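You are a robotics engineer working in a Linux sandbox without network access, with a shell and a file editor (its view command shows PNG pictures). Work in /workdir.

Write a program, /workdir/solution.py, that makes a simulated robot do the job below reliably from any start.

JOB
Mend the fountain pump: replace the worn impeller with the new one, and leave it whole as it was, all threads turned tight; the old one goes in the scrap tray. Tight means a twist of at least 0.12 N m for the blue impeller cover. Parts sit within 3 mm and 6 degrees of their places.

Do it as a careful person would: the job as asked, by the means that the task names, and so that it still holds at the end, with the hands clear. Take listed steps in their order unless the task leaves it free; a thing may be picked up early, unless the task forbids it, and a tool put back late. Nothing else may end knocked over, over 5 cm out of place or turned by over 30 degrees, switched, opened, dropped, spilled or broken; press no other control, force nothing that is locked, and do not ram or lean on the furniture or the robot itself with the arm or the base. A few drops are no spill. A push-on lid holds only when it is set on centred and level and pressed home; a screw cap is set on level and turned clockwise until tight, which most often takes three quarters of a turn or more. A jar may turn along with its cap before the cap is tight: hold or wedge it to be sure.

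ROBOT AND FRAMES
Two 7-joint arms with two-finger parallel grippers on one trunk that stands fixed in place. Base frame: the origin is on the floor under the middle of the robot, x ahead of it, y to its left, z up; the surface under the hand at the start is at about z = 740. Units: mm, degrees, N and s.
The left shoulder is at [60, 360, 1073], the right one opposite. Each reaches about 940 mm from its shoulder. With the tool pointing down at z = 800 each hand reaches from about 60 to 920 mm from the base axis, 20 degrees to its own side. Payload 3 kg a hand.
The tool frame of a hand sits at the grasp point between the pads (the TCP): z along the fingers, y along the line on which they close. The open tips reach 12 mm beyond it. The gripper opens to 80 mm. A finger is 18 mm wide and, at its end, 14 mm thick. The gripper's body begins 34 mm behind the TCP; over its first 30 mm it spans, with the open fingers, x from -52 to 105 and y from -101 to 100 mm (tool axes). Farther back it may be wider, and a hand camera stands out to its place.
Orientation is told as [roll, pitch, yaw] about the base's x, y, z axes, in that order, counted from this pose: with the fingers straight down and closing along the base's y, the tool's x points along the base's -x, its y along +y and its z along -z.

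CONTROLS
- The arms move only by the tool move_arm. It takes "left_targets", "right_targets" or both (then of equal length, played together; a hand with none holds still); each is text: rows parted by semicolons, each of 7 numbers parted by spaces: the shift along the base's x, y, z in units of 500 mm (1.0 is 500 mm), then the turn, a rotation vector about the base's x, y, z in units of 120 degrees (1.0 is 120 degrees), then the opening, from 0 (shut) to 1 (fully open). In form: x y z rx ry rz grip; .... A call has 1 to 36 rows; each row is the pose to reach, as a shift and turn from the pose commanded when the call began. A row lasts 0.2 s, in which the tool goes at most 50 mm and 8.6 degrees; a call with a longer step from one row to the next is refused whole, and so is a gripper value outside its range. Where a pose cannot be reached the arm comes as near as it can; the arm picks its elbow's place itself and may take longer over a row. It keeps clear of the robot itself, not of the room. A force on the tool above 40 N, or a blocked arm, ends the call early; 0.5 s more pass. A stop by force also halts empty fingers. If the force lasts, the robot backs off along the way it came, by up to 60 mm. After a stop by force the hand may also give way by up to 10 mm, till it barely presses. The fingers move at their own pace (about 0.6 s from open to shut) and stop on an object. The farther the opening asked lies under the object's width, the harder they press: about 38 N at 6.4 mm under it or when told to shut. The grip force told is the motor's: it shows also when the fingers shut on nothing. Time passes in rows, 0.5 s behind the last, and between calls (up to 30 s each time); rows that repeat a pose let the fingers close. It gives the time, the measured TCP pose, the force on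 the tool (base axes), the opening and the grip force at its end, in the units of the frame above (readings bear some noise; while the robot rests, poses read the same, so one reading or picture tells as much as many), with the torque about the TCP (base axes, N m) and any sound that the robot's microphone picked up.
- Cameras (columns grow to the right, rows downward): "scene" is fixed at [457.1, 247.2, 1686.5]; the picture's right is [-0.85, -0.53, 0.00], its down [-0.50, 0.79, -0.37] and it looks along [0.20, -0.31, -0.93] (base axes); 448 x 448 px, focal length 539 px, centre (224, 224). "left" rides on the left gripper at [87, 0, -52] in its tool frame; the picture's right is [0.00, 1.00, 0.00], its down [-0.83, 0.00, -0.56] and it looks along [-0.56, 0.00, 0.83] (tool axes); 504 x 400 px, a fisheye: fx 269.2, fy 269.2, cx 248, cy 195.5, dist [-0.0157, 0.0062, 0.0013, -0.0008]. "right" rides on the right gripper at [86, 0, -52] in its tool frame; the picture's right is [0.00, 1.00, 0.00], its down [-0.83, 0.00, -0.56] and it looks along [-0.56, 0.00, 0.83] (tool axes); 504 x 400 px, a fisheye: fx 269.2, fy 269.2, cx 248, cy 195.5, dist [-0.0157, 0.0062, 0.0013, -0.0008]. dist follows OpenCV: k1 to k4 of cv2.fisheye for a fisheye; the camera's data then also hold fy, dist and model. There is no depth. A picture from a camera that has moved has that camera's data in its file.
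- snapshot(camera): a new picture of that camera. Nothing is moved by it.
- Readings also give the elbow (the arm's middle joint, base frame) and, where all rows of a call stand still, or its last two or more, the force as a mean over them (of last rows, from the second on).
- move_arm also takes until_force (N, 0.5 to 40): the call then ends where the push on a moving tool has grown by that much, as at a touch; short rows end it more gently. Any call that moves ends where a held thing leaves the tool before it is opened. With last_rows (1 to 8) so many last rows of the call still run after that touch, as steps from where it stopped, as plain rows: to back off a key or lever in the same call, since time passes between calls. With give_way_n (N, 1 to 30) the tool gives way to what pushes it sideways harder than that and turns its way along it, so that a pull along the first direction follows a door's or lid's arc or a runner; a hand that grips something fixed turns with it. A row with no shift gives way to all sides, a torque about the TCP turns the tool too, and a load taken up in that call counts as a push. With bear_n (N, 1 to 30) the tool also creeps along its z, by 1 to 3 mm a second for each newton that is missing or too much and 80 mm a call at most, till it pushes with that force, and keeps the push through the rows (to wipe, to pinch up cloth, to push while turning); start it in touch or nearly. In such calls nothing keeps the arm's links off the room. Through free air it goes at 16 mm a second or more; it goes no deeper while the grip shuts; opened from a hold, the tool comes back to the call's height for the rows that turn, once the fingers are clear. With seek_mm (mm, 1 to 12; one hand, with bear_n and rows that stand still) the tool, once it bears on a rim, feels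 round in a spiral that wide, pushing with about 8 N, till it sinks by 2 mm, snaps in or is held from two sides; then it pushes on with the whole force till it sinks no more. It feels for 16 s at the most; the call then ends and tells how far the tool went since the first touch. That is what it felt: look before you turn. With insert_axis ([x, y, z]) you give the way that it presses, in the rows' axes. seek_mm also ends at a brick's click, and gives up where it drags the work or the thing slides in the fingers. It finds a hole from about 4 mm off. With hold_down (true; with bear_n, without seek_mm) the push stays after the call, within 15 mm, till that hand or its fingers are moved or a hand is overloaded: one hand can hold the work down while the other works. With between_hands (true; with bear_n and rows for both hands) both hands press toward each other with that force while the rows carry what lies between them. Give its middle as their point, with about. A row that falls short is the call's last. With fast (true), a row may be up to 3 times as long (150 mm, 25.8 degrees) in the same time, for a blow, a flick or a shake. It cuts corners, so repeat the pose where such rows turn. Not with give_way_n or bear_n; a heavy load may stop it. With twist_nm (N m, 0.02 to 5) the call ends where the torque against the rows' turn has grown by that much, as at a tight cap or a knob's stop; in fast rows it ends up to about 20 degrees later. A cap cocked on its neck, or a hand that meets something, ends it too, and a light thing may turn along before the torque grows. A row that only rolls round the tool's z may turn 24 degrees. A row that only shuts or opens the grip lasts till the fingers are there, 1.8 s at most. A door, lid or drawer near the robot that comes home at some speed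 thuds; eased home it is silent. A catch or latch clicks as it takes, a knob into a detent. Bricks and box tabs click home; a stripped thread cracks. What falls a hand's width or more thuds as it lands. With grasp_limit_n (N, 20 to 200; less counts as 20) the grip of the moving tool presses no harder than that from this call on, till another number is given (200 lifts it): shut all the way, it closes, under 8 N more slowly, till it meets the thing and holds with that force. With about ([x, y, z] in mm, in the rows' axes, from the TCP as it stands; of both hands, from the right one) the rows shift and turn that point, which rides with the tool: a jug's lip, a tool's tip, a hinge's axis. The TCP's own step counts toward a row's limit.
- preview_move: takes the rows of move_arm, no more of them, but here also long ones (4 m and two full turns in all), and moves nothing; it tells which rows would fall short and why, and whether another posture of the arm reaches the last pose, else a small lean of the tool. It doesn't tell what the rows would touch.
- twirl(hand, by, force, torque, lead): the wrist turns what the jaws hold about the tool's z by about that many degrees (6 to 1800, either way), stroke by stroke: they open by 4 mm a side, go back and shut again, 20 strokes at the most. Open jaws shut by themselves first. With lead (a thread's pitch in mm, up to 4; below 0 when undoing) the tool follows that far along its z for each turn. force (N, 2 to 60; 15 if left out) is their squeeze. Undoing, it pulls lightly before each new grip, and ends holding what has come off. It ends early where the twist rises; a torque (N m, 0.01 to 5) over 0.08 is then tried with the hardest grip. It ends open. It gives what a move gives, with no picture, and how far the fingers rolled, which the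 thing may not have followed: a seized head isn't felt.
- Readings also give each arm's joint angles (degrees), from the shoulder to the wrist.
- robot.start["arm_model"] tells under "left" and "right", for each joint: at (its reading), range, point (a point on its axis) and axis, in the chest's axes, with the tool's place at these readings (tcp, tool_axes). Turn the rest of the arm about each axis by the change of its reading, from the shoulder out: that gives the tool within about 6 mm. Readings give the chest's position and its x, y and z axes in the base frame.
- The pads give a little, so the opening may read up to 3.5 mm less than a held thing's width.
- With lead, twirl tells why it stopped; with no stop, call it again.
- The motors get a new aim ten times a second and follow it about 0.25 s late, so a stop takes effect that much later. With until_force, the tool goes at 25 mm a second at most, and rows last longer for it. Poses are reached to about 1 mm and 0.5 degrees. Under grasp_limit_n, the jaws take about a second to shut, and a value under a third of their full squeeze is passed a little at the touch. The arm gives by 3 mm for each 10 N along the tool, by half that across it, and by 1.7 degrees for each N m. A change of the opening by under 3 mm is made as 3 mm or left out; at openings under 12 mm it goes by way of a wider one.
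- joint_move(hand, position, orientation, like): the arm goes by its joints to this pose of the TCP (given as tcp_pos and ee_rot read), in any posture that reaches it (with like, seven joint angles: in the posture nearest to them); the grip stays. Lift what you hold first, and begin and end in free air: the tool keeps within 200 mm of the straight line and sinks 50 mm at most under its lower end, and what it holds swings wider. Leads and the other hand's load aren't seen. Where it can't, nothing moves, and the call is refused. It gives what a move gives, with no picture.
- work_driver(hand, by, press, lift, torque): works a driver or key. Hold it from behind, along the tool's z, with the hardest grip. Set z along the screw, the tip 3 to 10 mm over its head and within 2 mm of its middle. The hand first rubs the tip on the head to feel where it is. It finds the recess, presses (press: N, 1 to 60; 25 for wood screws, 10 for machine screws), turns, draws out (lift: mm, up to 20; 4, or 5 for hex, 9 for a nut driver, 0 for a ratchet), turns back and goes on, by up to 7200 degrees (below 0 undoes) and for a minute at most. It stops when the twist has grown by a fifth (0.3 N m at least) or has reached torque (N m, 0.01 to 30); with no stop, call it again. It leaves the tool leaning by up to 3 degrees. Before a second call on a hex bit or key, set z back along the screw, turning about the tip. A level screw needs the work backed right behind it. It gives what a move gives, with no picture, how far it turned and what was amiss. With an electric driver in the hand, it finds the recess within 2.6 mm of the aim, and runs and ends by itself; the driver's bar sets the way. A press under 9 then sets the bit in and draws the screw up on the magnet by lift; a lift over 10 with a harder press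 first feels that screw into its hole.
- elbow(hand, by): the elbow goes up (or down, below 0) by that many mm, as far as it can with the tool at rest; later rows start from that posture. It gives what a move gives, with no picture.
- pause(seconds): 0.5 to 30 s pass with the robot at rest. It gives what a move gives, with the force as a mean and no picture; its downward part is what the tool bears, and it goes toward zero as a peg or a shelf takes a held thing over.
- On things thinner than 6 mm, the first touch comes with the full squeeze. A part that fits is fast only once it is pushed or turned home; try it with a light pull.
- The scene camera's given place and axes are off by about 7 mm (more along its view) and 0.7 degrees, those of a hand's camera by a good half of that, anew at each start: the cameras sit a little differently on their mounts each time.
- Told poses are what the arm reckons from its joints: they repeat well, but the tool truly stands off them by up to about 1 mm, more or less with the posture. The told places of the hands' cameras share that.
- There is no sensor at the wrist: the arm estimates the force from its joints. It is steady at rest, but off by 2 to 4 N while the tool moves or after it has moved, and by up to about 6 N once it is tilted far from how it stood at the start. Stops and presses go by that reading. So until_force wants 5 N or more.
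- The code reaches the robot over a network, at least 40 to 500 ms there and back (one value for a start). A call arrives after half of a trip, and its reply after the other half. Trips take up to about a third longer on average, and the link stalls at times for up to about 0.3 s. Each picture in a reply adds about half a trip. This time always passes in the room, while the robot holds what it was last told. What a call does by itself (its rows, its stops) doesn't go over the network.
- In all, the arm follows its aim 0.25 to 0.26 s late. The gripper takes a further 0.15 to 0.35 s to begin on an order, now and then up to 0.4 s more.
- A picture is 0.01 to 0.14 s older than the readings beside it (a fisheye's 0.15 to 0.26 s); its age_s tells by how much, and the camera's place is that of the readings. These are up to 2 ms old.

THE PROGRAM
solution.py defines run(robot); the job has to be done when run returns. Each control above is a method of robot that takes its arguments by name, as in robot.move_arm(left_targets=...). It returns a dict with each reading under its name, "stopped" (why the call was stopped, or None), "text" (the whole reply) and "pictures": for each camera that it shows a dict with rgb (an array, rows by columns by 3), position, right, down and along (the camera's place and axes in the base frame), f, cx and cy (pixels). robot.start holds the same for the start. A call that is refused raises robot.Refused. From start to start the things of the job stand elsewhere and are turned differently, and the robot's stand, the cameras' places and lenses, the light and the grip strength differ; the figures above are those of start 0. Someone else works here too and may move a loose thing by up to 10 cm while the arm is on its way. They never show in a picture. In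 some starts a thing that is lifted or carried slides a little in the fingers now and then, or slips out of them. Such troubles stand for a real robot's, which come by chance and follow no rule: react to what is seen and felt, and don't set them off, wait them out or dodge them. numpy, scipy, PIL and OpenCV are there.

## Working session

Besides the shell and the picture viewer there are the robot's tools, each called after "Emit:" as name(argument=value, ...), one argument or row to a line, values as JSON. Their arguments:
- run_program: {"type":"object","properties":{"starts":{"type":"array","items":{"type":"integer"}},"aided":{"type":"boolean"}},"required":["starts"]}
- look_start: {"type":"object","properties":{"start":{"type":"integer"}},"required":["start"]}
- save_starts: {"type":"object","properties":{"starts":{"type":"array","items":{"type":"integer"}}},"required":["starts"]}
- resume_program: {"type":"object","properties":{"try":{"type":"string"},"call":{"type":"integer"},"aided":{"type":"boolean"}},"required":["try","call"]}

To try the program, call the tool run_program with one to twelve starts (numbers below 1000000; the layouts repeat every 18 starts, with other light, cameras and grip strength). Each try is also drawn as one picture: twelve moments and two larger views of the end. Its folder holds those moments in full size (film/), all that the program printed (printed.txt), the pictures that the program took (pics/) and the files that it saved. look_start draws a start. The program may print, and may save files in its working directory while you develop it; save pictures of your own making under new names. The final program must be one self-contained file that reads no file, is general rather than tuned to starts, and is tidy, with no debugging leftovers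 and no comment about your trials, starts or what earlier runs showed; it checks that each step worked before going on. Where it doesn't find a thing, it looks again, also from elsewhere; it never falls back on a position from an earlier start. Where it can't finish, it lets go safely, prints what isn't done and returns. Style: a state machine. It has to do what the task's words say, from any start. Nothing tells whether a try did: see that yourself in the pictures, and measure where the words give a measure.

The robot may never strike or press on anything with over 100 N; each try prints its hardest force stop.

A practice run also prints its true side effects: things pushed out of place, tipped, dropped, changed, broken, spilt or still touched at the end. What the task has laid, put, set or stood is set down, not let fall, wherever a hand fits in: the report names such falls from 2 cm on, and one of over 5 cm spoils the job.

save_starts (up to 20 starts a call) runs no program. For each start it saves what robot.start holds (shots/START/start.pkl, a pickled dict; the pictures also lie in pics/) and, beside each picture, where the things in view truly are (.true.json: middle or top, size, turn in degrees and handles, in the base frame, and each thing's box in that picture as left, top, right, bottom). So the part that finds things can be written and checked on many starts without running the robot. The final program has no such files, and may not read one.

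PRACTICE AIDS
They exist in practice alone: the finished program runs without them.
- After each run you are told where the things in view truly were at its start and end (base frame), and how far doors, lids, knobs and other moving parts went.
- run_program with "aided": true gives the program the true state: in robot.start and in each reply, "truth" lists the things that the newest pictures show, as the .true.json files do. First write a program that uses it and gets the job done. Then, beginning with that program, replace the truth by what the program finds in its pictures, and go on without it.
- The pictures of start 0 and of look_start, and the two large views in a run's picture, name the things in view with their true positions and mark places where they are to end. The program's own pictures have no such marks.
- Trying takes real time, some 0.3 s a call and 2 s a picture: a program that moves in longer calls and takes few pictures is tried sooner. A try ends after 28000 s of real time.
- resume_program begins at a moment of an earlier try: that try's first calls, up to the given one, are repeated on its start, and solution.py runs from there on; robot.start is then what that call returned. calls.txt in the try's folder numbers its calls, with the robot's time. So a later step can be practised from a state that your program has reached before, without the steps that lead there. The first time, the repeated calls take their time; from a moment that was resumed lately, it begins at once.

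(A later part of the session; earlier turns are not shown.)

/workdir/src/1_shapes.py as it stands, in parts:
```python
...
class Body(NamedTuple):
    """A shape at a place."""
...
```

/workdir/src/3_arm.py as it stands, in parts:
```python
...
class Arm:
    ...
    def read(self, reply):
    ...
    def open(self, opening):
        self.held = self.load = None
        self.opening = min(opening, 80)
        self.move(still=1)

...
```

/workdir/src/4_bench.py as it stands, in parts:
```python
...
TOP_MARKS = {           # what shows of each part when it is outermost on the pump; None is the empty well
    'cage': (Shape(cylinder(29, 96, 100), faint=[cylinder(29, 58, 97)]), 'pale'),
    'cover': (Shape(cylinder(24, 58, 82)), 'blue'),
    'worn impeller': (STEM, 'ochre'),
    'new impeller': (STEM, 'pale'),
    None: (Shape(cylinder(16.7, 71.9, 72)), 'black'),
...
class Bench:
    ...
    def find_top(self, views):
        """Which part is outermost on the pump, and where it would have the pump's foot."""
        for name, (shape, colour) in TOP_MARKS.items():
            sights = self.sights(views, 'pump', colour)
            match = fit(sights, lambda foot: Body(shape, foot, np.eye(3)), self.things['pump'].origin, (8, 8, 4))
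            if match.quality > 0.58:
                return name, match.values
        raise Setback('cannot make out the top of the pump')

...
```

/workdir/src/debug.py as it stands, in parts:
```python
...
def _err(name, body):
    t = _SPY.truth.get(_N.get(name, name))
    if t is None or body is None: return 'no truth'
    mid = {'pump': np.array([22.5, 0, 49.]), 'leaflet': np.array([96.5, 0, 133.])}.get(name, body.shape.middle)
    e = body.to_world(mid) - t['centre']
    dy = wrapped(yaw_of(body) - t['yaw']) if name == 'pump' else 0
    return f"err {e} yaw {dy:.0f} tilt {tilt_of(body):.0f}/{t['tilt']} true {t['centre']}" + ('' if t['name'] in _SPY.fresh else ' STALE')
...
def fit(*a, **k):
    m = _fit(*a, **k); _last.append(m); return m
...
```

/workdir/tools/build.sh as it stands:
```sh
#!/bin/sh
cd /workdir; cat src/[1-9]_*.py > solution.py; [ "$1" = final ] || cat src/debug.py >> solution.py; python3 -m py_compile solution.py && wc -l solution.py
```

Emit:
run_program(
  starts=[1,2,8],
  aided=true,
)

```text
start 1: the program ran to its end; ended at 293 s after 179 calls; force stops 0; side effects: none; picture: runs/023_start1/film.png
truly, at the start (base frame, mm): fountain pump middle [689.0, 45.0, 784.0], turned -109.0 degrees; new impeller middle [799.0, 18.0, 773.0], turned 10.0 degrees; blue impeller cover middle [696.0, 66.0, 810.0], turned -109.0 degrees; grey strainer cage middle [696.0, 66.0, 819.0], turned -109.0 degrees; scrap tray top [760.0, -235.0, 744.0], turned -90.0 degrees; scrap tray middle [760.0, -235.0, 757.0], turned -90.0 degrees
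truly, at the end (base frame, mm): fountain pump middle [481.0, 14.0, 784.0], turned -92.0 degrees; new impeller middle [799.0, 18.0, 773.0], turned 10.0 degrees; blue impeller cover middle [406.0, 138.0, 752.0], turned 96.0 degrees; grey strainer cage middle [421.0, 269.0, 761.0], turned -51.0 degrees; worn impeller middle [482.0, 36.0, 799.0], turned -92.0 degrees; scrap tray top [760.0, -235.0, 744.0], turned -90.0 degrees; scrap tray middle [760.0, -235.0, 757.0], turned -90.0 degrees
@121 take_out_worn: the pump has the cover on top not the worn impeller
@128 take_out_worn: the pump has the cover on top not the worn impeller
@135 take_out_worn: the pump has the cover on top not the worn impeller
@142 take_out_worn: the pump has the cover on top not the worn impeller
@149 take_out_worn: the pump has the cover on top not the worn impeller
@156 take_out_worn: the pump has the cover on top not the worn impeller
@163 take_out_worn: the pump has the cover on top not the worn impeller
@170 take_out_worn: the pump has the cover on top not the worn impeller
@170 Not done from: take_out_worn

start 2: the program ran to its end; ended at 268 s after 181 calls; force stops 0; side effects: none; picture: runs/023_start2/film.png
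truly, at the start (base frame, mm): fountain pump middle [715.0, 73.0, 784.0], turned -55.0 degrees; new impeller middle [723.0, 339.0, 773.0], turned -6.0 degrees; blue impeller cover middle [702.0, 91.0, 810.0], turned -55.0 degrees; grey strainer cage middle [702.0, 91.0, 819.0], turned -55.0 degrees; scrap tray top [720.0, -93.0, 744.0], turned -175.0 degrees; scrap tray middle [720.0, -93.0, 757.0], turned -175.0 degrees
truly, at the end (base frame, mm): fountain pump middle [479.0, 16.0, 784.0], turned -93.0 degrees; new impeller middle [723.0, 339.0, 773.0], turned -6.0 degrees; blue impeller cover middle [404.0, 140.0, 752.0], turned 95.0 degrees; grey strainer cage middle [419.0, 270.0, 761.0], turned -53.0 degrees; worn impeller middle [481.0, 38.0, 799.0], turned -92.0 degrees; scrap tray top [720.0, -93.0, 744.0], turned -175.0 degrees
@123 take_out_worn: the pump has the cover on top not the worn impeller
@130 take_out_worn: the pump has the cover on top not the worn impeller
@137 take_out_worn: the pump has the cover on top not the worn impeller
@144 take_out_worn: the pump has the cover on top not the worn impeller
@151 take_out_worn: the pump has the cover on top not the worn impeller
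@158 take_out_worn: the pump has the cover on top not the worn impeller
@165 take_out_worn: the pump has the cover on top not the worn impeller
@172 take_out_worn: the pump has the cover on top not the worn impeller
@172 Not done from: take_out_worn

start 8: the program ran to its end; ended at 558 s after 347 calls; force stops 0; side effects: none; picture: runs/023_start8/film.png
truly, at the start (base frame, mm): fountain pump middle [690.0, 62.0, 784.0], turned -109.0 degrees; new impeller middle [631.0, 187.0, 773.0], turned 148.0 degrees; blue impeller cover middle [697.0, 84.0, 810.0], turned -109.0 degrees; grey strainer cage middle [697.0, 84.0, 819.0], turned -109.0 degrees; scrap tray top [710.0, -135.0, 744.0], turned -90.0 degrees; scrap tray middle [710.0, -135.0, 757.0], turned -90.0 degrees
truly, at the end (base frame, mm): fountain pump middle [688.0, 63.0, 784.0], turned -112.0 degrees; blue impeller cover middle [696.0, 84.0, 810.0], turned -151.0 degrees; grey strainer cage middle [696.0, 84.0, 819.0], turned -100.0 degrees; worn impeller middle [711.0, -134.0, 777.0], turned -47.0 degrees; scrap tray top [710.0, -135.0, 744.0], turned -90.0 degrees
```

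```bash
cd /workdir; grep -m5 "  top" runs/023_start1/log.txt; grep -v '^   \.' runs/023_start8/log.txt | cut -c1-130
```

```text
  top [8 9] [0.92] [480.6  38.4 739.4] true [482 38 819]
  top [11 12] [0.02 0.88] [480.4  37.8 739.6] true [482 37 810]
  top [14 15] [0 0.79] [404.1 139.9 682.6] true [482 36 799]
  top [16 17] [0 0.8] [404.  139.9 682. ] true [482 36 799]
  top [18 19] [0 0.75] [404.1 139.7 682.2] true [482 36 799]
== survey
  see leaflet v[2 3] q0.72/0.72 n2  err [ 4.  -2.4  0. ] yaw 0 tilt 0/0 true [944 47 873] STALE
  see pump v[2 3] q0.52/0.63 n12  err [-3.3 -0.7  5. ] yaw -1 tilt 0/0 true [690 62 784]
  see tray v[2 3] q0.32/0.62 n12  err [-0.2  0.3  0. ] yaw 0 tilt 0/0 true [710 -135 757]
  see new impeller v[2 3] q0.77/0.77 n14  err [-1.2 -2.9  0. ] yaw 0 tilt 0/0 true [631 187 773]
== bring_pump
  see pump v[4] q0.79/0.79 n1  err [-0.3  0.3  5. ] yaw 1 tilt 0/0 true [690 62 784]
  see pump v[5] q0.80/0.80 n1  err [-0.1 -0.1  5. ] yaw -0 tilt 0/0 true [690 62 784]
  see pump v[6] q0.74/0.74 n1  err [-0.9  0.1  5. ] yaw 1 tilt 0/0 true [480 19 784]
== take_off_cage
  see pump v[7] q0.75/0.75 n1  err [ 0.1 -1.7  5. ] yaw -0 tilt 0/0 true [480 19 784]
  top [8 9] [0.93] [479.3  40.9 739.2] true [480 41 819]
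  see cage v[10] q0.79/0.79 n1  err [-0.8 -0.2  0. ] yaw 0 tilt 0/0 true [420 271 761]
== take_off_cover
  top [11 12] [0 0.83] [479.9  39.  739. ] true [480 40 810]
  see cover v[13] q0.73/0.73 n1  err [ 0.  -0.4  0. ] yaw 0 tilt 0/0 true [404 139 752]
== take_out_worn
  top [14 15] [0 0.04 0.72] [479.4  38.7 739.3] true [480 39 799]
  see worn impeller v[16] q0.82/0.82 n1  err [-0.6  0.1  0. ] yaw 0 tilt 0/0 true [539 229 773]
== put_in_new
  top [17 18] [0 0.05 0.2 0 0.8] [479.4  38.  739.9] true None
  see new impeller v[19] q0.78/0.78 n1  err [-0.9 -0.   0. ] yaw 0 tilt 0/0 true [631 187 773]
  see new impeller v[20] q0.67/0.67 n1  err [-0.2  0.2  0. ] yaw 0 tilt 0/0 true [631 187 773]
  load new impeller v21 a0.66 s0.18 d[ 0.  -0.1] model err [-0.4  0.4 -0.4] yaw 0 tilt 0/0 true [499 147 859]
  top [22 23] [0 0.05 0.2 0.83] [478.6  37.9 739.5] true [479 38 799]
== put_on_cover
  top [24 25] [0 0.01 0.22 0.77] [478.9  38.  739.3] true [479 38 799]
  see cover v[26] q0.71/0.71 n1  err [ 0.  -0.1  0. ] yaw 0 tilt 0/0 true [404 139 752]
  see cover v[27] q0.73/0.73 n1  err [ 0.6 -0.2  0. ] yaw 0 tilt 0/0 true [404 139 752]
  load cover v28 a0.87 s0.64 d[-0.8  0.4] model err [ 0.2 -0.4  0. ] yaw 0 tilt 0/0 true [404 139 856]
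== tighten_cover
  top [29 30] [0.25 0.83] [478.1  37.8 743.8] true [479 39 815]
  top [31 32] [0.09 0.84] [479.2  36.  739.1] true [480 37 810]
== put_on_cage
  top [33 34] [0 0.81] [479.2  36.1 739.5] true [480 37 810]
  see cage v[35] q0.81/0.81 n1  err [-0.8 -0.1  0. ] yaw 0 tilt 0/0 true [420 271 761]
  see cage v[36] q0.81/0.81 n1  err [-0.4 -0.2  0. ] yaw 0 tilt 0/0 true [420 271 761]
  load cage v37 a0.76 s0.52 d[-1.2  1.6] model err [ 0.3 -0.   0. ] yaw 0 tilt 0/0 true [449 196 865]
  top [38 39] [0.92] [479.1  35.5 738.9] true [480 36 819]
== scrap_worn
  see worn impeller v[40] q0.80/0.80 n1  err [-0.6  0.8  0. ] yaw 0 tilt 0/0 true [539 229 773]
  see worn impeller v[41] q0.77/0.77 n1  err [-0.4  0.5  0. ] yaw 0 tilt 0/0 true [539 229 773]
  see worn impeller v[42] q0.53/0.57 n8  err [ 2.6  0.8 -4. ] yaw 0 tilt 0/0 true [711 -134 777]
== return_pump
  see pump v[43] q0.82/0.82 n1  err [-0.7 -0.   5. ] yaw 1 tilt 0/0 true [479 13 784]
  see pump v[44] q0.75/0.75 n1  err [ 0.6 -0.3  5. ] yaw 1 tilt 0/0 true [479 13 784]
  see pump v[45] q0.79/0.79 n1  err [-0.7  0.   5. ] yaw 0 tilt 0/0 true [688 63 784]
  mounts [-4.6  3.1  3.1] [1.9 1.6 0.7]
```

```bash
cd /workdir; python3 - <<'E'
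p='/workdir/src/4_bench.py'; s=open(p).read()
s=s.replace("""            match = fit(sights, lambda foot: Body(shape, foot, np.eye(3)), self.things['pump'].origin, (8, 8, 4))
            if match.quality > 0.58:""","""            match = fit(sights, lambda foot: Body(shape, foot, np.eye(3)), believed, (8, 8, 4))
            if match.quality > 0.58 and np.linalg.norm(match.values - believed) < 15:""")
s=s.replace("""        for name, (shape, colour) in TOP_MARKS.items():""","""        believed = self.things['pump'].origin
        for name, (shape, colour) in TOP_MARKS.items():""")
open(p,'w').write(s)
p='/workdir/src/debug.py'; s=open(p).read()
s=s.replace("np.array([22.5, 0, 49.]), 'leaflet'","np.array([22.5, 0, 44.]), 'leaflet'")
open(p,'w').write(s)
E
tools/build.sh; mkdir -p bak; cp -r src bak/src_024
```

```text
1343 solution.py
```

Emit:
run_program(
  starts=[1,2,3,4,9,10,11,12,13,14,15,16],
  aided=true,
)

```text
start 1: the program ran to its end; ended at 651 s after 387 calls; force stops 0; side effects: none; picture: runs/024_start1/film.png
truly, at the start (base frame, mm): fountain pump middle [689.0, 45.0, 784.0], turned -109.0 degrees; new impeller middle [799.0, 18.0, 773.0], turned 10.0 degrees; blue impeller cover middle [696.0, 66.0, 810.0], turned -109.0 degrees; grey strainer cage middle [696.0, 66.0, 819.0], turned -109.0 degrees; scrap tray top [760.0, -235.0, 744.0], turned -90.0 degrees; scrap tray middle [760.0, -235.0, 757.0], turned -90.0 degrees
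truly, at the end (base frame, mm): fountain pump middle [690.0, 43.0, 784.0], turned -109.0 degrees; blue impeller cover middle [698.0, 65.0, 810.0], turned -130.0 degrees; grey strainer cage middle [698.0, 65.0, 819.0], turned -97.0 degrees; worn impeller middle [760.0, -235.0, 777.0], turned -49.0 degrees; scrap tray top [760.0, -235.0, 744.0], turned -90.0 degrees; scrap tray middle [760.0, -235.0, 757.0], turned -90.0 degrees
@205 put_on_cover: the cover has moved

start 2: the program ran to its end; ended at 745 s after 452 calls; force stops 0; side effects: none; picture: runs/024_start2/film.png
truly, at the start (base frame, mm): fountain pump middle [715.0, 73.0, 784.0], turned -55.0 degrees; new impeller middle [723.0, 339.0, 773.0], turned -6.0 degrees; blue impeller cover middle [702.0, 91.0, 810.0], turned -55.0 degrees; grey strainer cage middle [702.0, 91.0, 819.0], turned -55.0 degrees; scrap tray top [720.0, -93.0, 744.0], turned -175.0 degrees; scrap tray middle [720.0, -93.0, 757.0], turned -175.0 degrees
truly, at the end (base frame, mm): fountain pump middle [479.0, 17.0, 784.0], turned -93.0 degrees; new impeller middle [723.0, 339.0, 773.0], turned -6.0 degrees; blue impeller cover middle [480.0, 39.0, 810.0], turned -93.0 degrees; grey strainer cage middle [480.0, 39.0, 820.0], turned -96.0 degrees; scrap tray top [720.0, -93.0, 744.0], turned -175.0 degrees
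@59 take_off_cage: the cage slipped out of the fingers
@136 take_off_cage: cannot find the cage
@186 take_off_cage: cannot find the cage
@236 take_off_cage: cannot find the cage
@290 take_off_cage: cannot find the cage
@345 take_off_cage: cannot find the cage
@398 take_off_cage: cannot find the cage
@450 take_off_cage: cannot find the cage
@450 Not done from: take_off_cage

start 3: the program ran to its end; ended at 692 s after 411 calls; force stops 0; side effects: none; picture: runs/024_start3/film.png
truly, at the start (base frame, mm): fountain pump middle [686.0, -125.0, 784.0], turned -112.0 degrees; new impeller middle [724.0, 10.0, 773.0], turned -26.0 degrees; blue impeller cover middle [694.0, -104.0, 810.0], turned -112.0 degrees; grey strainer cage middle [694.0, -104.0, 819.0], turned -112.0 degrees; scrap tray top [710.0, -335.0, 744.0], turned -90.0 degrees; scrap tray middle [710.0, -335.0, 757.0], turned -90.0 degrees
truly, at the end (base frame, mm): fountain pump middle [686.0, -124.0, 784.0], turned -113.0 degrees; blue impeller cover middle [695.0, -103.0, 810.0], turned -151.0 degrees; grey strainer cage middle [695.0, -103.0, 819.0], turned -162.0 degrees; worn impeller middle [710.0, -338.0, 777.0], turned -119.0 degrees; scrap tray top [710.0, -335.0, 744.0], turned -90.0 degrees; scrap tray middle [710.0, -335.0, 757.0], turned -90.0 degrees
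@28 bring_pump: the left hand did not get to its pose
@147 take_out_worn: the worn impeller slipped out of the fingers
@297 put_on_cage: the cage has slid in the fingers

start 4: the program ran to its end; ended at 284 s after 174 calls; force stops 0; side effects: none; picture: runs/024_start4/film.png
truly, at the start (base frame, mm): fountain pump middle [731.0, 115.0, 784.0], turned -114.0 degrees; new impeller middle [870.0, 254.0, 773.0], turned -125.0 degrees; blue impeller cover middle [740.0, 136.0, 810.0], turned -114.0 degrees; grey strainer cage middle [740.0, 136.0, 819.0], turned -114.0 degrees; scrap tray top [710.0, -135.0, 744.0], turned -90.0 degrees; scrap tray middle [710.0, -135.0, 757.0], turned -90.0 degrees; leaflet middle [930.0, -15.0, 873.0], turned -85.0 degrees
truly, at the end (base frame, mm): fountain pump middle [478.0, 18.0, 784.0], turned -90.0 degrees; new impeller middle [591.0, 156.0, 755.0], turned -101.0 degrees; blue impeller cover middle [553.0, 215.0, 752.0], turned -33.0 degrees; grey strainer cage middle [446.0, 218.0, 761.0], turned -71.0 degrees; worn impeller middle [471.0, 111.0, 755.0], turned 132.0 degrees; scrap tray top [710.0, -135.0, 744.0], turned -90.0 degrees
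@62 take_off_cage: the cage slipped out of the fingers
@137 take_out_worn: the worn impeller slipped out of the fingers
@160 put_in_new: the new impeller slipped out of the fingers
@167 put_in_new: no hand can get at the new impeller
@167 put_in_new: no hand can get at the new impeller
@167 put_in_new: no hand can get at the new impeller
@167 put_in_new: no hand can get at the new impeller
@167 put_in_new: no hand can get at the new impeller
@167 put_in_new: no hand can get at the new impeller
@167 put_in_new: no hand can get at the new impeller
@167 Not done from: put_in_new

start 9: the program ran to its end; ended at 582 s after 377 calls; force stops 0; side effects: none; picture: runs/024_start9/film.png
truly, at the start (base frame, mm): fountain pump middle [563.0, 57.0, 784.0], turned -141.0 degrees; new impeller middle [680.0, 62.0, 773.0], turned -120.0 degrees; blue impeller cover middle [580.0, 71.0, 810.0], turned -141.0 degrees; grey strainer cage middle [580.0, 71.0, 819.0], turned -141.0 degrees; scrap tray top [710.0, -185.0, 744.0], turned -90.0 degrees; scrap tray middle [710.0, -185.0, 757.0], turned -90.0 degrees
truly, at the end (base frame, mm): fountain pump middle [561.0, 56.0, 784.0], turned -140.0 degrees; blue impeller cover middle [579.0, 71.0, 810.0], turned -176.0 degrees; grey strainer cage middle [579.0, 71.0, 819.0], turned -128.0 degrees; worn impeller middle [710.0, -186.0, 777.0], turned -52.0 degrees; scrap tray top [710.0, -185.0, 744.0], turned -90.0 degrees; scrap tray middle [710.0, -185.0, 757.0], turned -90.0 degrees
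@156 put_in_new: the new impeller has slid in the fingers

start 10: the program ran to its end; ended at 899 s after 574 calls; force stops 0; side effects: none; picture: runs/024_start10/film.png
truly, at the start (base frame, mm): fountain pump middle [584.0, 68.0, 784.0], turned -120.0 degrees; new impeller middle [699.0, 59.0, 773.0], turned 147.0 degrees; blue impeller cover middle [595.0, 87.0, 810.0], turned -120.0 degrees; grey strainer cage middle [595.0, 87.0, 819.0], turned -120.0 degrees; scrap tray top [710.0, -235.0, 744.0], turned -90.0 degrees; scrap tray middle [710.0, -235.0, 757.0], turned -90.0 degrees
truly, at the end (base frame, mm): 
@63 take_off_cage: the cage slipped out of the fingers
@117 take_off_cover: the cover slipped out of the fingers
@149 take_out_worn: the worn impeller slipped out of the fingers
@236 take_out_worn: cannot find the worn impeller
@305 take_out_worn: cannot find the worn impeller
@374 take_out_worn: cannot find the worn impeller
@443 take_out_worn: cannot find the worn impeller
@510 take_out_worn: cannot find the worn impeller
@571 put_in_new: no hand can get at the new impeller
@571 put_in_new: no hand can get at the new impeller
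@571 put_in_new: no hand can get at the new impeller
@571 put_in_new: no hand can get at the new impeller
@571 put_in_new: no hand can get at the new impeller
@571 put_in_new: no hand can get at the new impeller
@571 put_in_new: no hand can get at the new impeller
@571 put_in_new: no hand can get at the new impeller
@571 Not done from: put_in_new

start 11: the program ran to its end; ended at 600 s after 363 calls; force stops 0; side effects: none; picture: runs/024_start11/film.png
truly, at the start (base frame, mm): fountain pump middle [754.0, 200.0, 784.0], turned -38.0 degrees; new impeller middle [742.0, 87.0, 773.0], turned 19.0 degrees; blue impeller cover middle [736.0, 213.0, 810.0], turned -38.0 degrees; grey strainer cage middle [736.0, 213.0, 819.0], turned -38.0 degrees; scrap tray top [760.0, -185.0, 744.0], turned -90.0 degrees; scrap tray middle [760.0, -185.0, 757.0], turned -90.0 degrees
truly, at the end (base frame, mm): fountain pump middle [477.0, 12.0, 784.0], turned -95.0 degrees; blue impeller cover middle [479.0, 35.0, 810.0], turned -132.0 degrees; grey strainer cage middle [479.0, 35.0, 819.0], turned -83.0 degrees; worn impeller middle [606.0, 32.0, 755.0], turned -39.0 degrees; scrap tray top [760.0, -185.0, 744.0], turned -90.0 degrees
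@20 bring_pump: the pump has moved
@165 put_in_new: the new impeller has slid in the fingers
@335 scrap_worn: the worn impeller slipped out of the fingers
@343 scrap_worn: no hand can get at the worn impeller
@343 scrap_worn: no hand can get at the worn impeller
@343 scrap_worn: no hand can get at the worn impeller
@343 scrap_worn: no hand can get at the worn impeller
@343 scrap_worn: no hand can get at the worn impeller
@343 scrap_worn: no hand can get at the worn impeller
@343 scrap_worn: no hand can get at the worn impeller
@343 Not done from: scrap_worn

start 12: the program ran to its end; ended at 257 s after 172 calls; force stops 0; side effects: none; picture: runs/024_start12/film.png
truly, at the start (base frame, mm): fountain pump middle [748.0, 35.0, 784.0], turned -157.0 degrees; new impeller middle [850.0, -5.0, 773.0], turned -173.0 degrees; blue impeller cover middle [769.0, 44.0, 810.0], turned -157.0 degrees; grey strainer cage middle [769.0, 44.0, 819.0], turned -157.0 degrees; scrap tray top [810.0, -285.0, 744.0], turned -90.0 degrees; scrap tray middle [810.0, -285.0, 757.0], turned -90.0 degrees
truly, at the end (base frame, mm): fountain pump middle [480.0, 15.0, 784.0], turned -92.0 degrees; new impeller middle [850.0, -5.0, 773.0], turned -173.0 degrees; blue impeller cover middle [403.0, 140.0, 752.0], turned 96.0 degrees; grey strainer cage middle [419.0, 270.0, 761.0], turned -52.0 degrees; worn impeller middle [540.0, 228.0, 773.0], turned -51.0 degrees; scrap tray top [810.0, -285.0, 744.0], turned -90.0 degrees
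@140 put_in_new: no hand can get at the new impeller
@144 put_in_new: no hand can get at the new impeller
@147 put_in_new: no hand can get at the new impeller
@150 put_in_new: no hand can get at the new impeller
@153 put_in_new: no hand can get at the new impeller
@156 put_in_new: no hand can get at the new impeller
@159 put_in_new: no hand can get at the new impeller
@162 put_in_new: no hand can get at the new impeller
@162 Not done from: put_in_new

start 13: the program ran to its end; ended at 983 s after 604 calls; force stops 0; side effects: none; picture: runs/024_start13/film.png
truly, at the start (base frame, mm): fountain pump middle [664.0, -14.0, 784.0], turned -89.0 degrees; new impeller middle [651.0, 80.0, 773.0], turned -51.0 degrees; blue impeller cover middle [663.0, 9.0, 810.0], turned -89.0 degrees; grey strainer cage middle [663.0, 9.0, 819.0], turned -89.0 degrees; scrap tray top [710.0, -235.0, 744.0], turned -90.0 degrees; scrap tray middle [710.0, -235.0, 757.0], turned -90.0 degrees; leaflet middle [890.0, 75.0, 873.0], turned -93.0 degrees
truly, at the end (base frame, mm): fountain pump middle [479.0, 4.0, 784.0], turned -93.0 degrees; new impeller middle [480.0, 26.0, 799.0], turned 44.0 degrees; blue impeller cover middle [480.0, 26.0, 810.0], turned -127.0 degrees; grey strainer cage middle [454.0, 144.0, 761.0], turned 83.0 degrees; worn impeller middle [539.0, 230.0, 773.0], turned -50.0 degrees; scrap tray top [710.0, -235.0, 744.0], turned -90.0 degrees; scrap tray middle [710.0, -235.0, 757.0], turned -90.0 degrees
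@157 put_in_new: the new impeller has slid in the fingers
@295 put_on_cage: the cage slipped out of the fingers
@333 put_on_cage: the cage slipped out of the fingers
@373 put_on_cage: the cage has slid in the fingers
@408 put_on_cage: the cage does not go in
@444 put_on_cage: the cage does not go in
@480 put_on_cage: the cage does not go in
@516 put_on_cage: the cage does not go in
@552 put_on_cage: the cage does not go in
@552 Not done from: put_on_cage

start 14: the program ran to its end; ended at 609 s after 365 calls; force stops 0; side effects: none; picture: runs/024_start14/film.png
truly, at the start (base frame, mm): fountain pump middle [738.0, -28.0, 784.0], turned -137.0 degrees; new impeller middle [815.0, 110.0, 773.0], turned 79.0 degrees; blue impeller cover middle [754.0, -13.0, 810.0], turned -137.0 degrees; grey strainer cage middle [754.0, -13.0, 819.0], turned -137.0 degrees; scrap tray top [760.0, -235.0, 744.0], turned -90.0 degrees; scrap tray middle [760.0, -235.0, 757.0], turned -90.0 degrees
truly, at the end (base frame, mm): fountain pump middle [737.0, -28.0, 784.0], turned -137.0 degrees; blue impeller cover middle [754.0, -12.0, 810.0], turned -171.0 degrees; grey strainer cage middle [754.0, -12.0, 819.0], turned -125.0 degrees; worn impeller middle [762.0, -236.0, 777.0], turned -50.0 degrees; scrap tray top [760.0, -235.0, 744.0], turned -90.0 degrees; scrap tray middle [760.0, -235.0, 757.0], turned -90.0 degrees

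start 15: the program ran to its end; ended at 623 s after 372 calls; force stops 0; side effects: none; picture: runs/024_start15/film.png
truly, at the start (base frame, mm): fountain pump middle [773.0, -59.0, 784.0], turned -109.0 degrees; new impeller middle [803.0, 52.0, 773.0], turned -12.0 degrees; blue impeller cover middle [780.0, -38.0, 810.0], turned -109.0 degrees; grey strainer cage middle [780.0, -38.0, 819.0], turned -109.0 degrees; scrap tray top [760.0, -285.0, 744.0], turned -90.0 degrees; scrap tray middle [760.0, -285.0, 757.0], turned -90.0 degrees; leaflet middle [952.0, 48.0, 873.0], turned -87.0 degrees
truly, at the end (base frame, mm): fountain pump middle [771.0, -53.0, 784.0], turned -109.0 degrees; blue impeller cover middle [778.0, -32.0, 810.0], turned -145.0 degrees; grey strainer cage middle [778.0, -32.0, 819.0], turned -97.0 degrees; worn impeller middle [762.0, -286.0, 777.0], turned -51.0 degrees; scrap tray top [760.0, -285.0, 744.0], turned -90.0 degrees; scrap tray middle [760.0, -285.0, 757.0], turned -90.0 degrees

start 16: the program ran to its end; ended at 625 s after 395 calls; force stops 0; side effects: none; picture: runs/024_start16/film.png
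truly, at the start (base frame, mm): fountain pump middle [701.0, 92.0, 784.0], turned -64.0 degrees; new impeller middle [734.0, 215.0, 773.0], turned -167.0 degrees; blue impeller cover middle [691.0, 112.0, 810.0], turned -64.0 degrees; grey strainer cage middle [691.0, 112.0, 819.0], turned -64.0 degrees; scrap tray top [760.0, -185.0, 744.0], turned -90.0 degrees; scrap tray middle [760.0, -185.0, 757.0], turned -90.0 degrees
truly, at the end (base frame, mm): fountain pump middle [700.0, 94.0, 784.0], turned -65.0 degrees; blue impeller cover middle [690.0, 114.0, 810.0], turned -103.0 degrees; grey strainer cage middle [690.0, 114.0, 819.0], turned -43.0 degrees; worn impeller middle [762.0, -186.0, 777.0], turned -50.0 degrees; scrap tray top [760.0, -185.0, 744.0], turned -90.0 degrees
@20 bring_pump: the pump has moved
@160 put_in_new: the new impeller has slid in the fingers
@288 put_on_cage: the cage has moved
```

```bash
cd /workdir && ls && wc -l src/*.py
```

```text
__pycache__
bak
pics
runs
shots
solution.py
src
start0
tools
view
  180 src/1_shapes.py
  196 src/2_vision.py
  167 src/3_arm.py
  128 src/4_bench.py
  254 src/5_hands.py
  322 src/6_job.py
   96 src/debug.py
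 1343 total
```

```bash
cd /workdir && cat src/1_shapes.py src/3_arm.py
```

```text
"""Mend the fountain pump: swap the worn impeller for the new one.

The pump is carried to a clear place on the bench. There the right hand holds its body while the
left hand takes off cage, cover and worn impeller, and fits the new impeller, cover and cage.
The pump then goes back to where it stood, and the worn impeller into the scrap tray.
Things are found by fitting their outlines to the pictures of the hand cameras.

Lengths are in mm, angles in degrees, forces in N and torques in N m.
"""
from functools import lru_cache
from itertools import product
from operator import itemgetter
from typing import NamedTuple

import cv2
import numpy as np
from scipy.ndimage import map_coordinates
from scipy.spatial import ConvexHull
from scipy.spatial.transform import Rotation

BENCH = 740.0
UP = np.array([0.0, 0.0, 1.0])


# ---------------------------------------------------------------- geometry

def turned(yaw, tilt=0.0):
    """Axes tilted about their y, then turned about the vertical."""
    cy, sy = np.cos(np.radians(yaw)), np.sin(np.radians(yaw))
    ct, st = np.cos(np.radians(tilt)), np.sin(np.radians(tilt))
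    return np.array([[cy * ct, -sy, cy * st], [sy * ct, cy, sy * st], [-st, 0.0, ct]])


def heading(vector):
    return np.degrees(np.arctan2(vector[1], vector[0]))


def wrapped(angle):
    return (angle + 180) % 360 - 180


def apart(a, b):
    """Distance between two places, seen from above."""
    return np.hypot(a[0] - b[0], a[1] - b[1])


def along_ring(corners, spacing):
    """Points along a closed polygon."""
    sides = zip(corners, np.roll(corners, -1, axis=0))
    return np.vstack([np.linspace(a, b, int(np.linalg.norm(b - a) / spacing) + 1, endpoint=False)
                      for a, b in sides])


def cylinder(radius, low, high, x=0.0):
    angles = np.radians(np.arange(0, 360, 15))
    ring = np.c_[x + radius * np.cos(angles), radius * np.sin(angles)]
    return np.vstack([np.c_[ring, np.full(len(ring), z)] for z in (low, high)])


def box(xs, ys, zs, bevel=0.0):
    corners = np.array(list(product(xs, ys, zs)), float)
    if not bevel:
        return corners
    inward = np.sign(corners.mean(axis=0) - corners) * bevel
    return np.vstack([corners + inward * mask for mask in 1 - np.eye(3)])


class Shape:
    """A solid made of convex pieces, each given by its corners. Faint pieces show no sure edge in a picture."""

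    def __init__(self, *pieces, faint=()):
        self.pieces = [np.array(piece, float) for piece in (*pieces, *faint)]
        self.clear_pieces = self.pieces[:len(pieces)]
        hulls = [ConvexHull(piece) for piece in self.pieces]
        self.planes = [np.unique(hull.equations.round(4), axis=0) for hull in hulls]
        edges = np.vstack([along_ring(hull.points[face], 8) for hull in hulls for face in hull.simplices])
        self.points = edges[np.unique((edges / 7).round(), axis=0, return_index=True)[1]]
        corners = np.vstack(self.pieces)
        self.middle = (corners.min(axis=0) + corners.max(axis=0)) / 2
        self.radius = np.linalg.norm(corners - self.middle, axis=1).max()

    def distance(self, points):
        """How near these points come to the solid; below zero where they are inside."""
        points = points[np.linalg.norm(points - self.middle, axis=1) < self.radius + 40]
        if not len(points):
            return 40.0
        return min((points @ planes[:, :3].T + planes[:, 3]).max(axis=1).min() for planes in self.planes)


class Body(NamedTuple):
    """A shape at a place."""
    shape: Shape
    origin: np.ndarray
    axes: np.ndarray

    def to_world(self, points):
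        return points @ self.axes.T + self.origin

    def to_local(self, points):
        return (points - self.origin) @ self.axes

    def lowest(self):
        return self.to_world(self.shape.points)[:, 2].min()

    def seen_from(self, hand):
        """This body in the tool frame of a hand."""
        return Body(self.shape, (self.origin - hand.point) @ hand.axes, hand.axes.T @ self.axes)

    def gap(self, other):
        """Free space between two bodies, told up to 40 mm."""
        if np.linalg.norm(self.to_world(self.shape.middle) - other.to_world(other.shape.middle)) \
                > self.shape.radius + other.shape.radius + 40:
            return 40.0
        return min(40.0, self.shape.distance(self.to_local(other.to_world(other.shape.points))),
                   other.shape.distance(other.to_local(self.to_world(self.shape.points))))


# ---------------------------------------------------------------- the things and the hand

MAGNET = cylinder(9.5, 0, 34)
ROTOR = cylinder(15, 34, 36.5), cylinder(12.5, 36.5, 44), cylinder(6.3, 44, 66)
TRAY = Shape(box((-64, 64), (-49, 49), (0, 4)),
             *(box((side * 63, side * 69), (-51, 51), (0, 34)) for side in (-1, 1)),
             *(box((-66, 66), (side * 48, side * 54), (0, 34)) for side in (-1, 1)))
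LEAFLET = Shape(*(np.vstack([box((x, x + 4), (y, y + 140), (z,)) for x, z in ((0, 0), (135, 265))])
                  for y in (-210, -70, 70)))


class Part(NamedTuple):
    shape: Shape
    colour: str
    width: float = 0.0      # between the fingers
    grip: float = 0.0       # height of the grasp point over its foot
    seat: float = 0.0       # height of its foot over the bench when it is home in the pump


PARTS = {
    'cage': Part(Shape(cylinder(29, 0, 42)), 'grey', 58, 28, 58),
    'cover': Part(Shape(cylinder(24, 0, 24)), 'blue', 47, 16.5, 58),
    'worn impeller': Part(Shape(MAGNET, *ROTOR), 'ochre', 12.5, 60, 26),
    'new impeller': Part(Shape(*ROTOR, faint=[MAGNET]), 'grey', 12.5, 60, 26),
    'tray': Part(TRAY, 'red'),
    'leaflet': Part(LEAFLET, 'grey'),
}


@lru_cache(maxsize=None)
def pump_part(topmost):
    """The pump with this part outermost. It stands on its impeller's axis, the nozzle toward +x."""
    walls = [box((-33.5, 67.5), (-29, 29), (0, 52), bevel=4.4), box((67, 78), (-5, 5), (14, 24))]
    pieces = [box((-33.5, 67.5), (-29, 29), (44, 57.5), bevel=4.4), cylinder(19, 58, 72), cylinder(8, 58, 87, x=53)]
    if topmost is None:
        return Part(Shape(*pieces, faint=walls), 'grey')
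    part = PARTS[topmost]
    pieces += [piece + part.seat * UP for piece in part.shape.pieces]
    if topmost == 'cover':
        pieces.append(cylinder(6.3, 82, 92))
    return Part(Shape(*pieces, faint=walls), 'grey', part.width, part.seat + part.grip)


def finger_pieces(opening):
    """Both fingers in the tool frame: tip, slanted link and root."""
    tip = box((-9, 9), (0, 14.4), (-6, 8.8))
    link = np.vstack([box((-9, 9), (7.5, 15.5), (-6,)), box((-11, 11), (17, 25.5), (-22.7,))])
    root = box((-11, 11), (11, 25.5), (-42, -22.7))
    return [(piece + (0, opening / 2, 0)) * (1, side, 1) for piece in (tip, link, root) for side in (-1, 1)]


@lru_cache(maxsize=None)
def finger_shape(opening):
    return Shape(*finger_pieces(opening))


@lru_cache(maxsize=None)
def hand_shape(opening):
    """All that must stay clear of the room: fingers, housing, camera and wrist."""
    tips = [box((-9, 9), (side * opening / 2, side * (opening / 2 + 14)), (0, 12)) for side in (-1, 1)]
    return Shape(*finger_pieces(opening), *tips, box((-32, 32), (-101, 101), (-105, -34)),
                 box((-52, 0), (-40, 40), (-105, -45)), box((0, 105), (-35, 35), (-105, -34)),
                 cylinder(55, -260, -105))


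# ---------------------------------------------------------------- the arms

class Setback(Exception):
    """A step did not work; its state is tried again."""


class Pose(NamedTuple):
    """A hand's grasp point and bearing. The jaws always close level; a tilt above 0 lifts the camera."""
    point: np.ndarray
    yaw: float
    tilt: float = 0.0

    @property
    def axes(self):
        return turned(self.yaw, 180 + self.tilt)

    def raised(self, height):
        return self._replace(point=self.point + height * UP)

    def at_height(self, z):
        return self.raised(z - self.point[2])

    def at_least(self, z):
        return self.at_height(max(z, self.point[2]))

    def steps_to(self, goal, length, angle):
        turn = np.hypot(goal.yaw - self.yaw, goal.tilt - self.tilt)
        count = int(max(np.linalg.norm(goal.point - self.point) / length, turn / angle)) + 1
        return [Pose(*(a + (b - a) * step / count for a, b in zip(self, goal))) for step in range(1, count + 1)]


class Arm:
    """One arm with its hand and camera."""

    def __init__(self, robot, side):
        self.robot, self.side = robot, side
        self.sign = 1 if side == 'left' else -1
        self.shoulder = np.array([60.0, 360.0 * self.sign, 1073.0])
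        self.rest = Pose(np.array([420.0, 380.0 * self.sign, 1000.0]), 0.0)
        self.mount_error = np.zeros(3)
        self.opening = 80.0
        self.held = None        # the name of what the hand carries
        self.load = None        # its body, in the tool frame
        self.gripped_width = 0.0
        self.sounds = ''
        self.read(robot.start)
        self.pose = Pose(self.point, 0.0)
        self.adopt_measured_pose()

    def read(self, reply):
        self.point = np.array(reply[f'{self.side}_tcp_pos'])
        turn = Rotation.from_euler('xyz', reply[f'{self.side}_ee_rot'], degrees=True)
        self.axes = turn.as_matrix() @ turned(0, 180)
        self.width = reply[f'{self.side}_grip_width']
        self.force = np.array(reply.get(f'{self.side}_mean force', reply[f'{self.side}_contact_force']))
        self.twist = reply[f'{self.side}_torque'][2]
        self.sounds += ''.join(line for line in reply['text'].splitlines() if line.startswith('heard'))
        return reply

    def heard(self, sound):
        """Whether this sound came since the last time that this was asked."""
        sounds, self.sounds = self.sounds, ''
        return sound in sounds

    def adopt_measured_pose(self):
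        yaw = self.pose.yaw + wrapped(heading(self.axes[:, 1]) - 90 - self.pose.yaw)
        ahead = self.axes[:, 2] @ turned(yaw)
        self.pose = Pose(self.point, yaw, np.degrees(np.arctan2(-ahead[0], -ahead[2])))
        self.aimed_axes = self.axes

    def is_at(self, pose, tolerance):
        turn = Rotation.from_matrix(self.axes.T @ pose.axes).magnitude()
        return np.linalg.norm(self.point - pose.point) < tolerance and np.degrees(turn) < tolerance * 0.7

    def targets(self, poses):
        rows = [[*(pose.point - self.pose.point) / 500,
                 *Rotation.from_matrix(pose.axes @ self.aimed_axes.T).as_rotvec(degrees=True) / 120,
                 self.opening / 80] for pose in poses]
        return {f'{self.side}_targets': '; '.join(' '.join(f'{value:.6f}' for value in row) for row in rows)}

    def move(self, goal=None, step=45, turn=8, still=0, **options):
        """Go straight to a pose, in rows of this length and angle. Tells why the arm stopped, if it did."""
        goal = goal or self.pose
        poses = self.pose.steps_to(goal, step, turn) + [goal] * still
        while poses:
            count = next((i for i, pose in enumerate(poses) if abs(pose.yaw - self.pose.yaw) > 150), 36)
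            batch, poses = poses[:min(count, 36)], poses[min(count, 36):]
            stopped = self.read(self.robot.move_arm(**self.targets(batch), **options))['stopped']
            self.pose, self.aimed_axes = batch[-1], batch[-1].axes
            if stopped or 'bear_n' in options or not self.is_at(self.pose, 4):
                self.adopt_measured_pose()
            if self.held and self.width < self.gripped_width - 4:
                name, self.held, self.load = self.held, None, None
                raise Setback(f'the {name} slipped out of the fingers')
            if stopped:
                return stopped
        return None

    def go(self, goal, **options):
        """Move through free air, and make sure that the hand arrives."""
        for _ in range(3):
            force = self.force
            if self.move(goal, **options) or np.linalg.norm(self.force - force) > 15:
                break
            if self.is_at(goal, 4):
                return
        raise Setback(f'the {self.side} hand did not get to its pose')

    def follow(self, poses, **options):
        for pose in poses:
            if not self.is_at(pose, 1.3) or abs(pose.yaw - self.pose.yaw) > 5:
                self.go(pose, **options)

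    def feel_to(self, goal, force=6, step=2):
        """Move gently till the pose is reached (True) or the hand truly bears on something (False)."""
        for _ in range(8):
            before = self.point
            if not self.move(goal, step=step, until_force=force):
                return True
            if np.linalg.norm(self.point - before) < 0.8:
                break
        return False

    def open(self, opening):
        self.held = self.load = None
        self.opening = min(opening, 80)
        self.move(still=1)

    def shut(self, width):
        """Close the fingers. Tells whether they found something of this width."""
        self.opening = 0
        self.move(still=2)
        self.gripped_width = self.width
        return abs(self.width - width) < 3.5

    def take_load(self, name, body):
        self.held, self.load = name, body.seen_from(self)

    def load_at(self, pose=None):
        point, axes = (pose.point, pose.axes) if pose else (self.point, self.axes)
        return Body(self.load.shape, point + axes @ self.load.origin, axes @ self.load.axes)

    def hand(self):
        return Body(hand_shape(round(self.width)), self.point, self.axes)

    def look(self):
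        """A picture, taken once the arm has been at rest for longer than a picture is old."""
        self.read(self.robot.pause(seconds=0.5))
        picture = self.robot.snapshot(camera=self.side)['pictures'][self.side]
        return View(picture, Body(finger_shape(round(self.width)), self.point, self.axes), self.mount_error)

    def within_reach(self, pose):
        """A quick guess from the arm's length and the range of its wrist."""
        wrist = pose.point - 207 * pose.axes[:, 2] - self.shoulder
        along = wrist @ pose.axes[:, 2]
        across = np.sqrt(wrist @ wrist - along ** 2) - 88
        return 230 < np.hypot(along, across) < 708 and -195 < self.sign * (pose.yaw - heading(wrist)) < 105

    def can_follow(self, *poses):
        """Whether the robot itself finds this way to be in reach."""
        rows = [row for a, b in zip((self.pose, *poses), poses) for row in a.steps_to(b, 400, 60)]
        try:
            return 'fall short' not in self.robot.preview_move(**self.targets(rows))['text']
        except self.robot.Refused:
            return False
```

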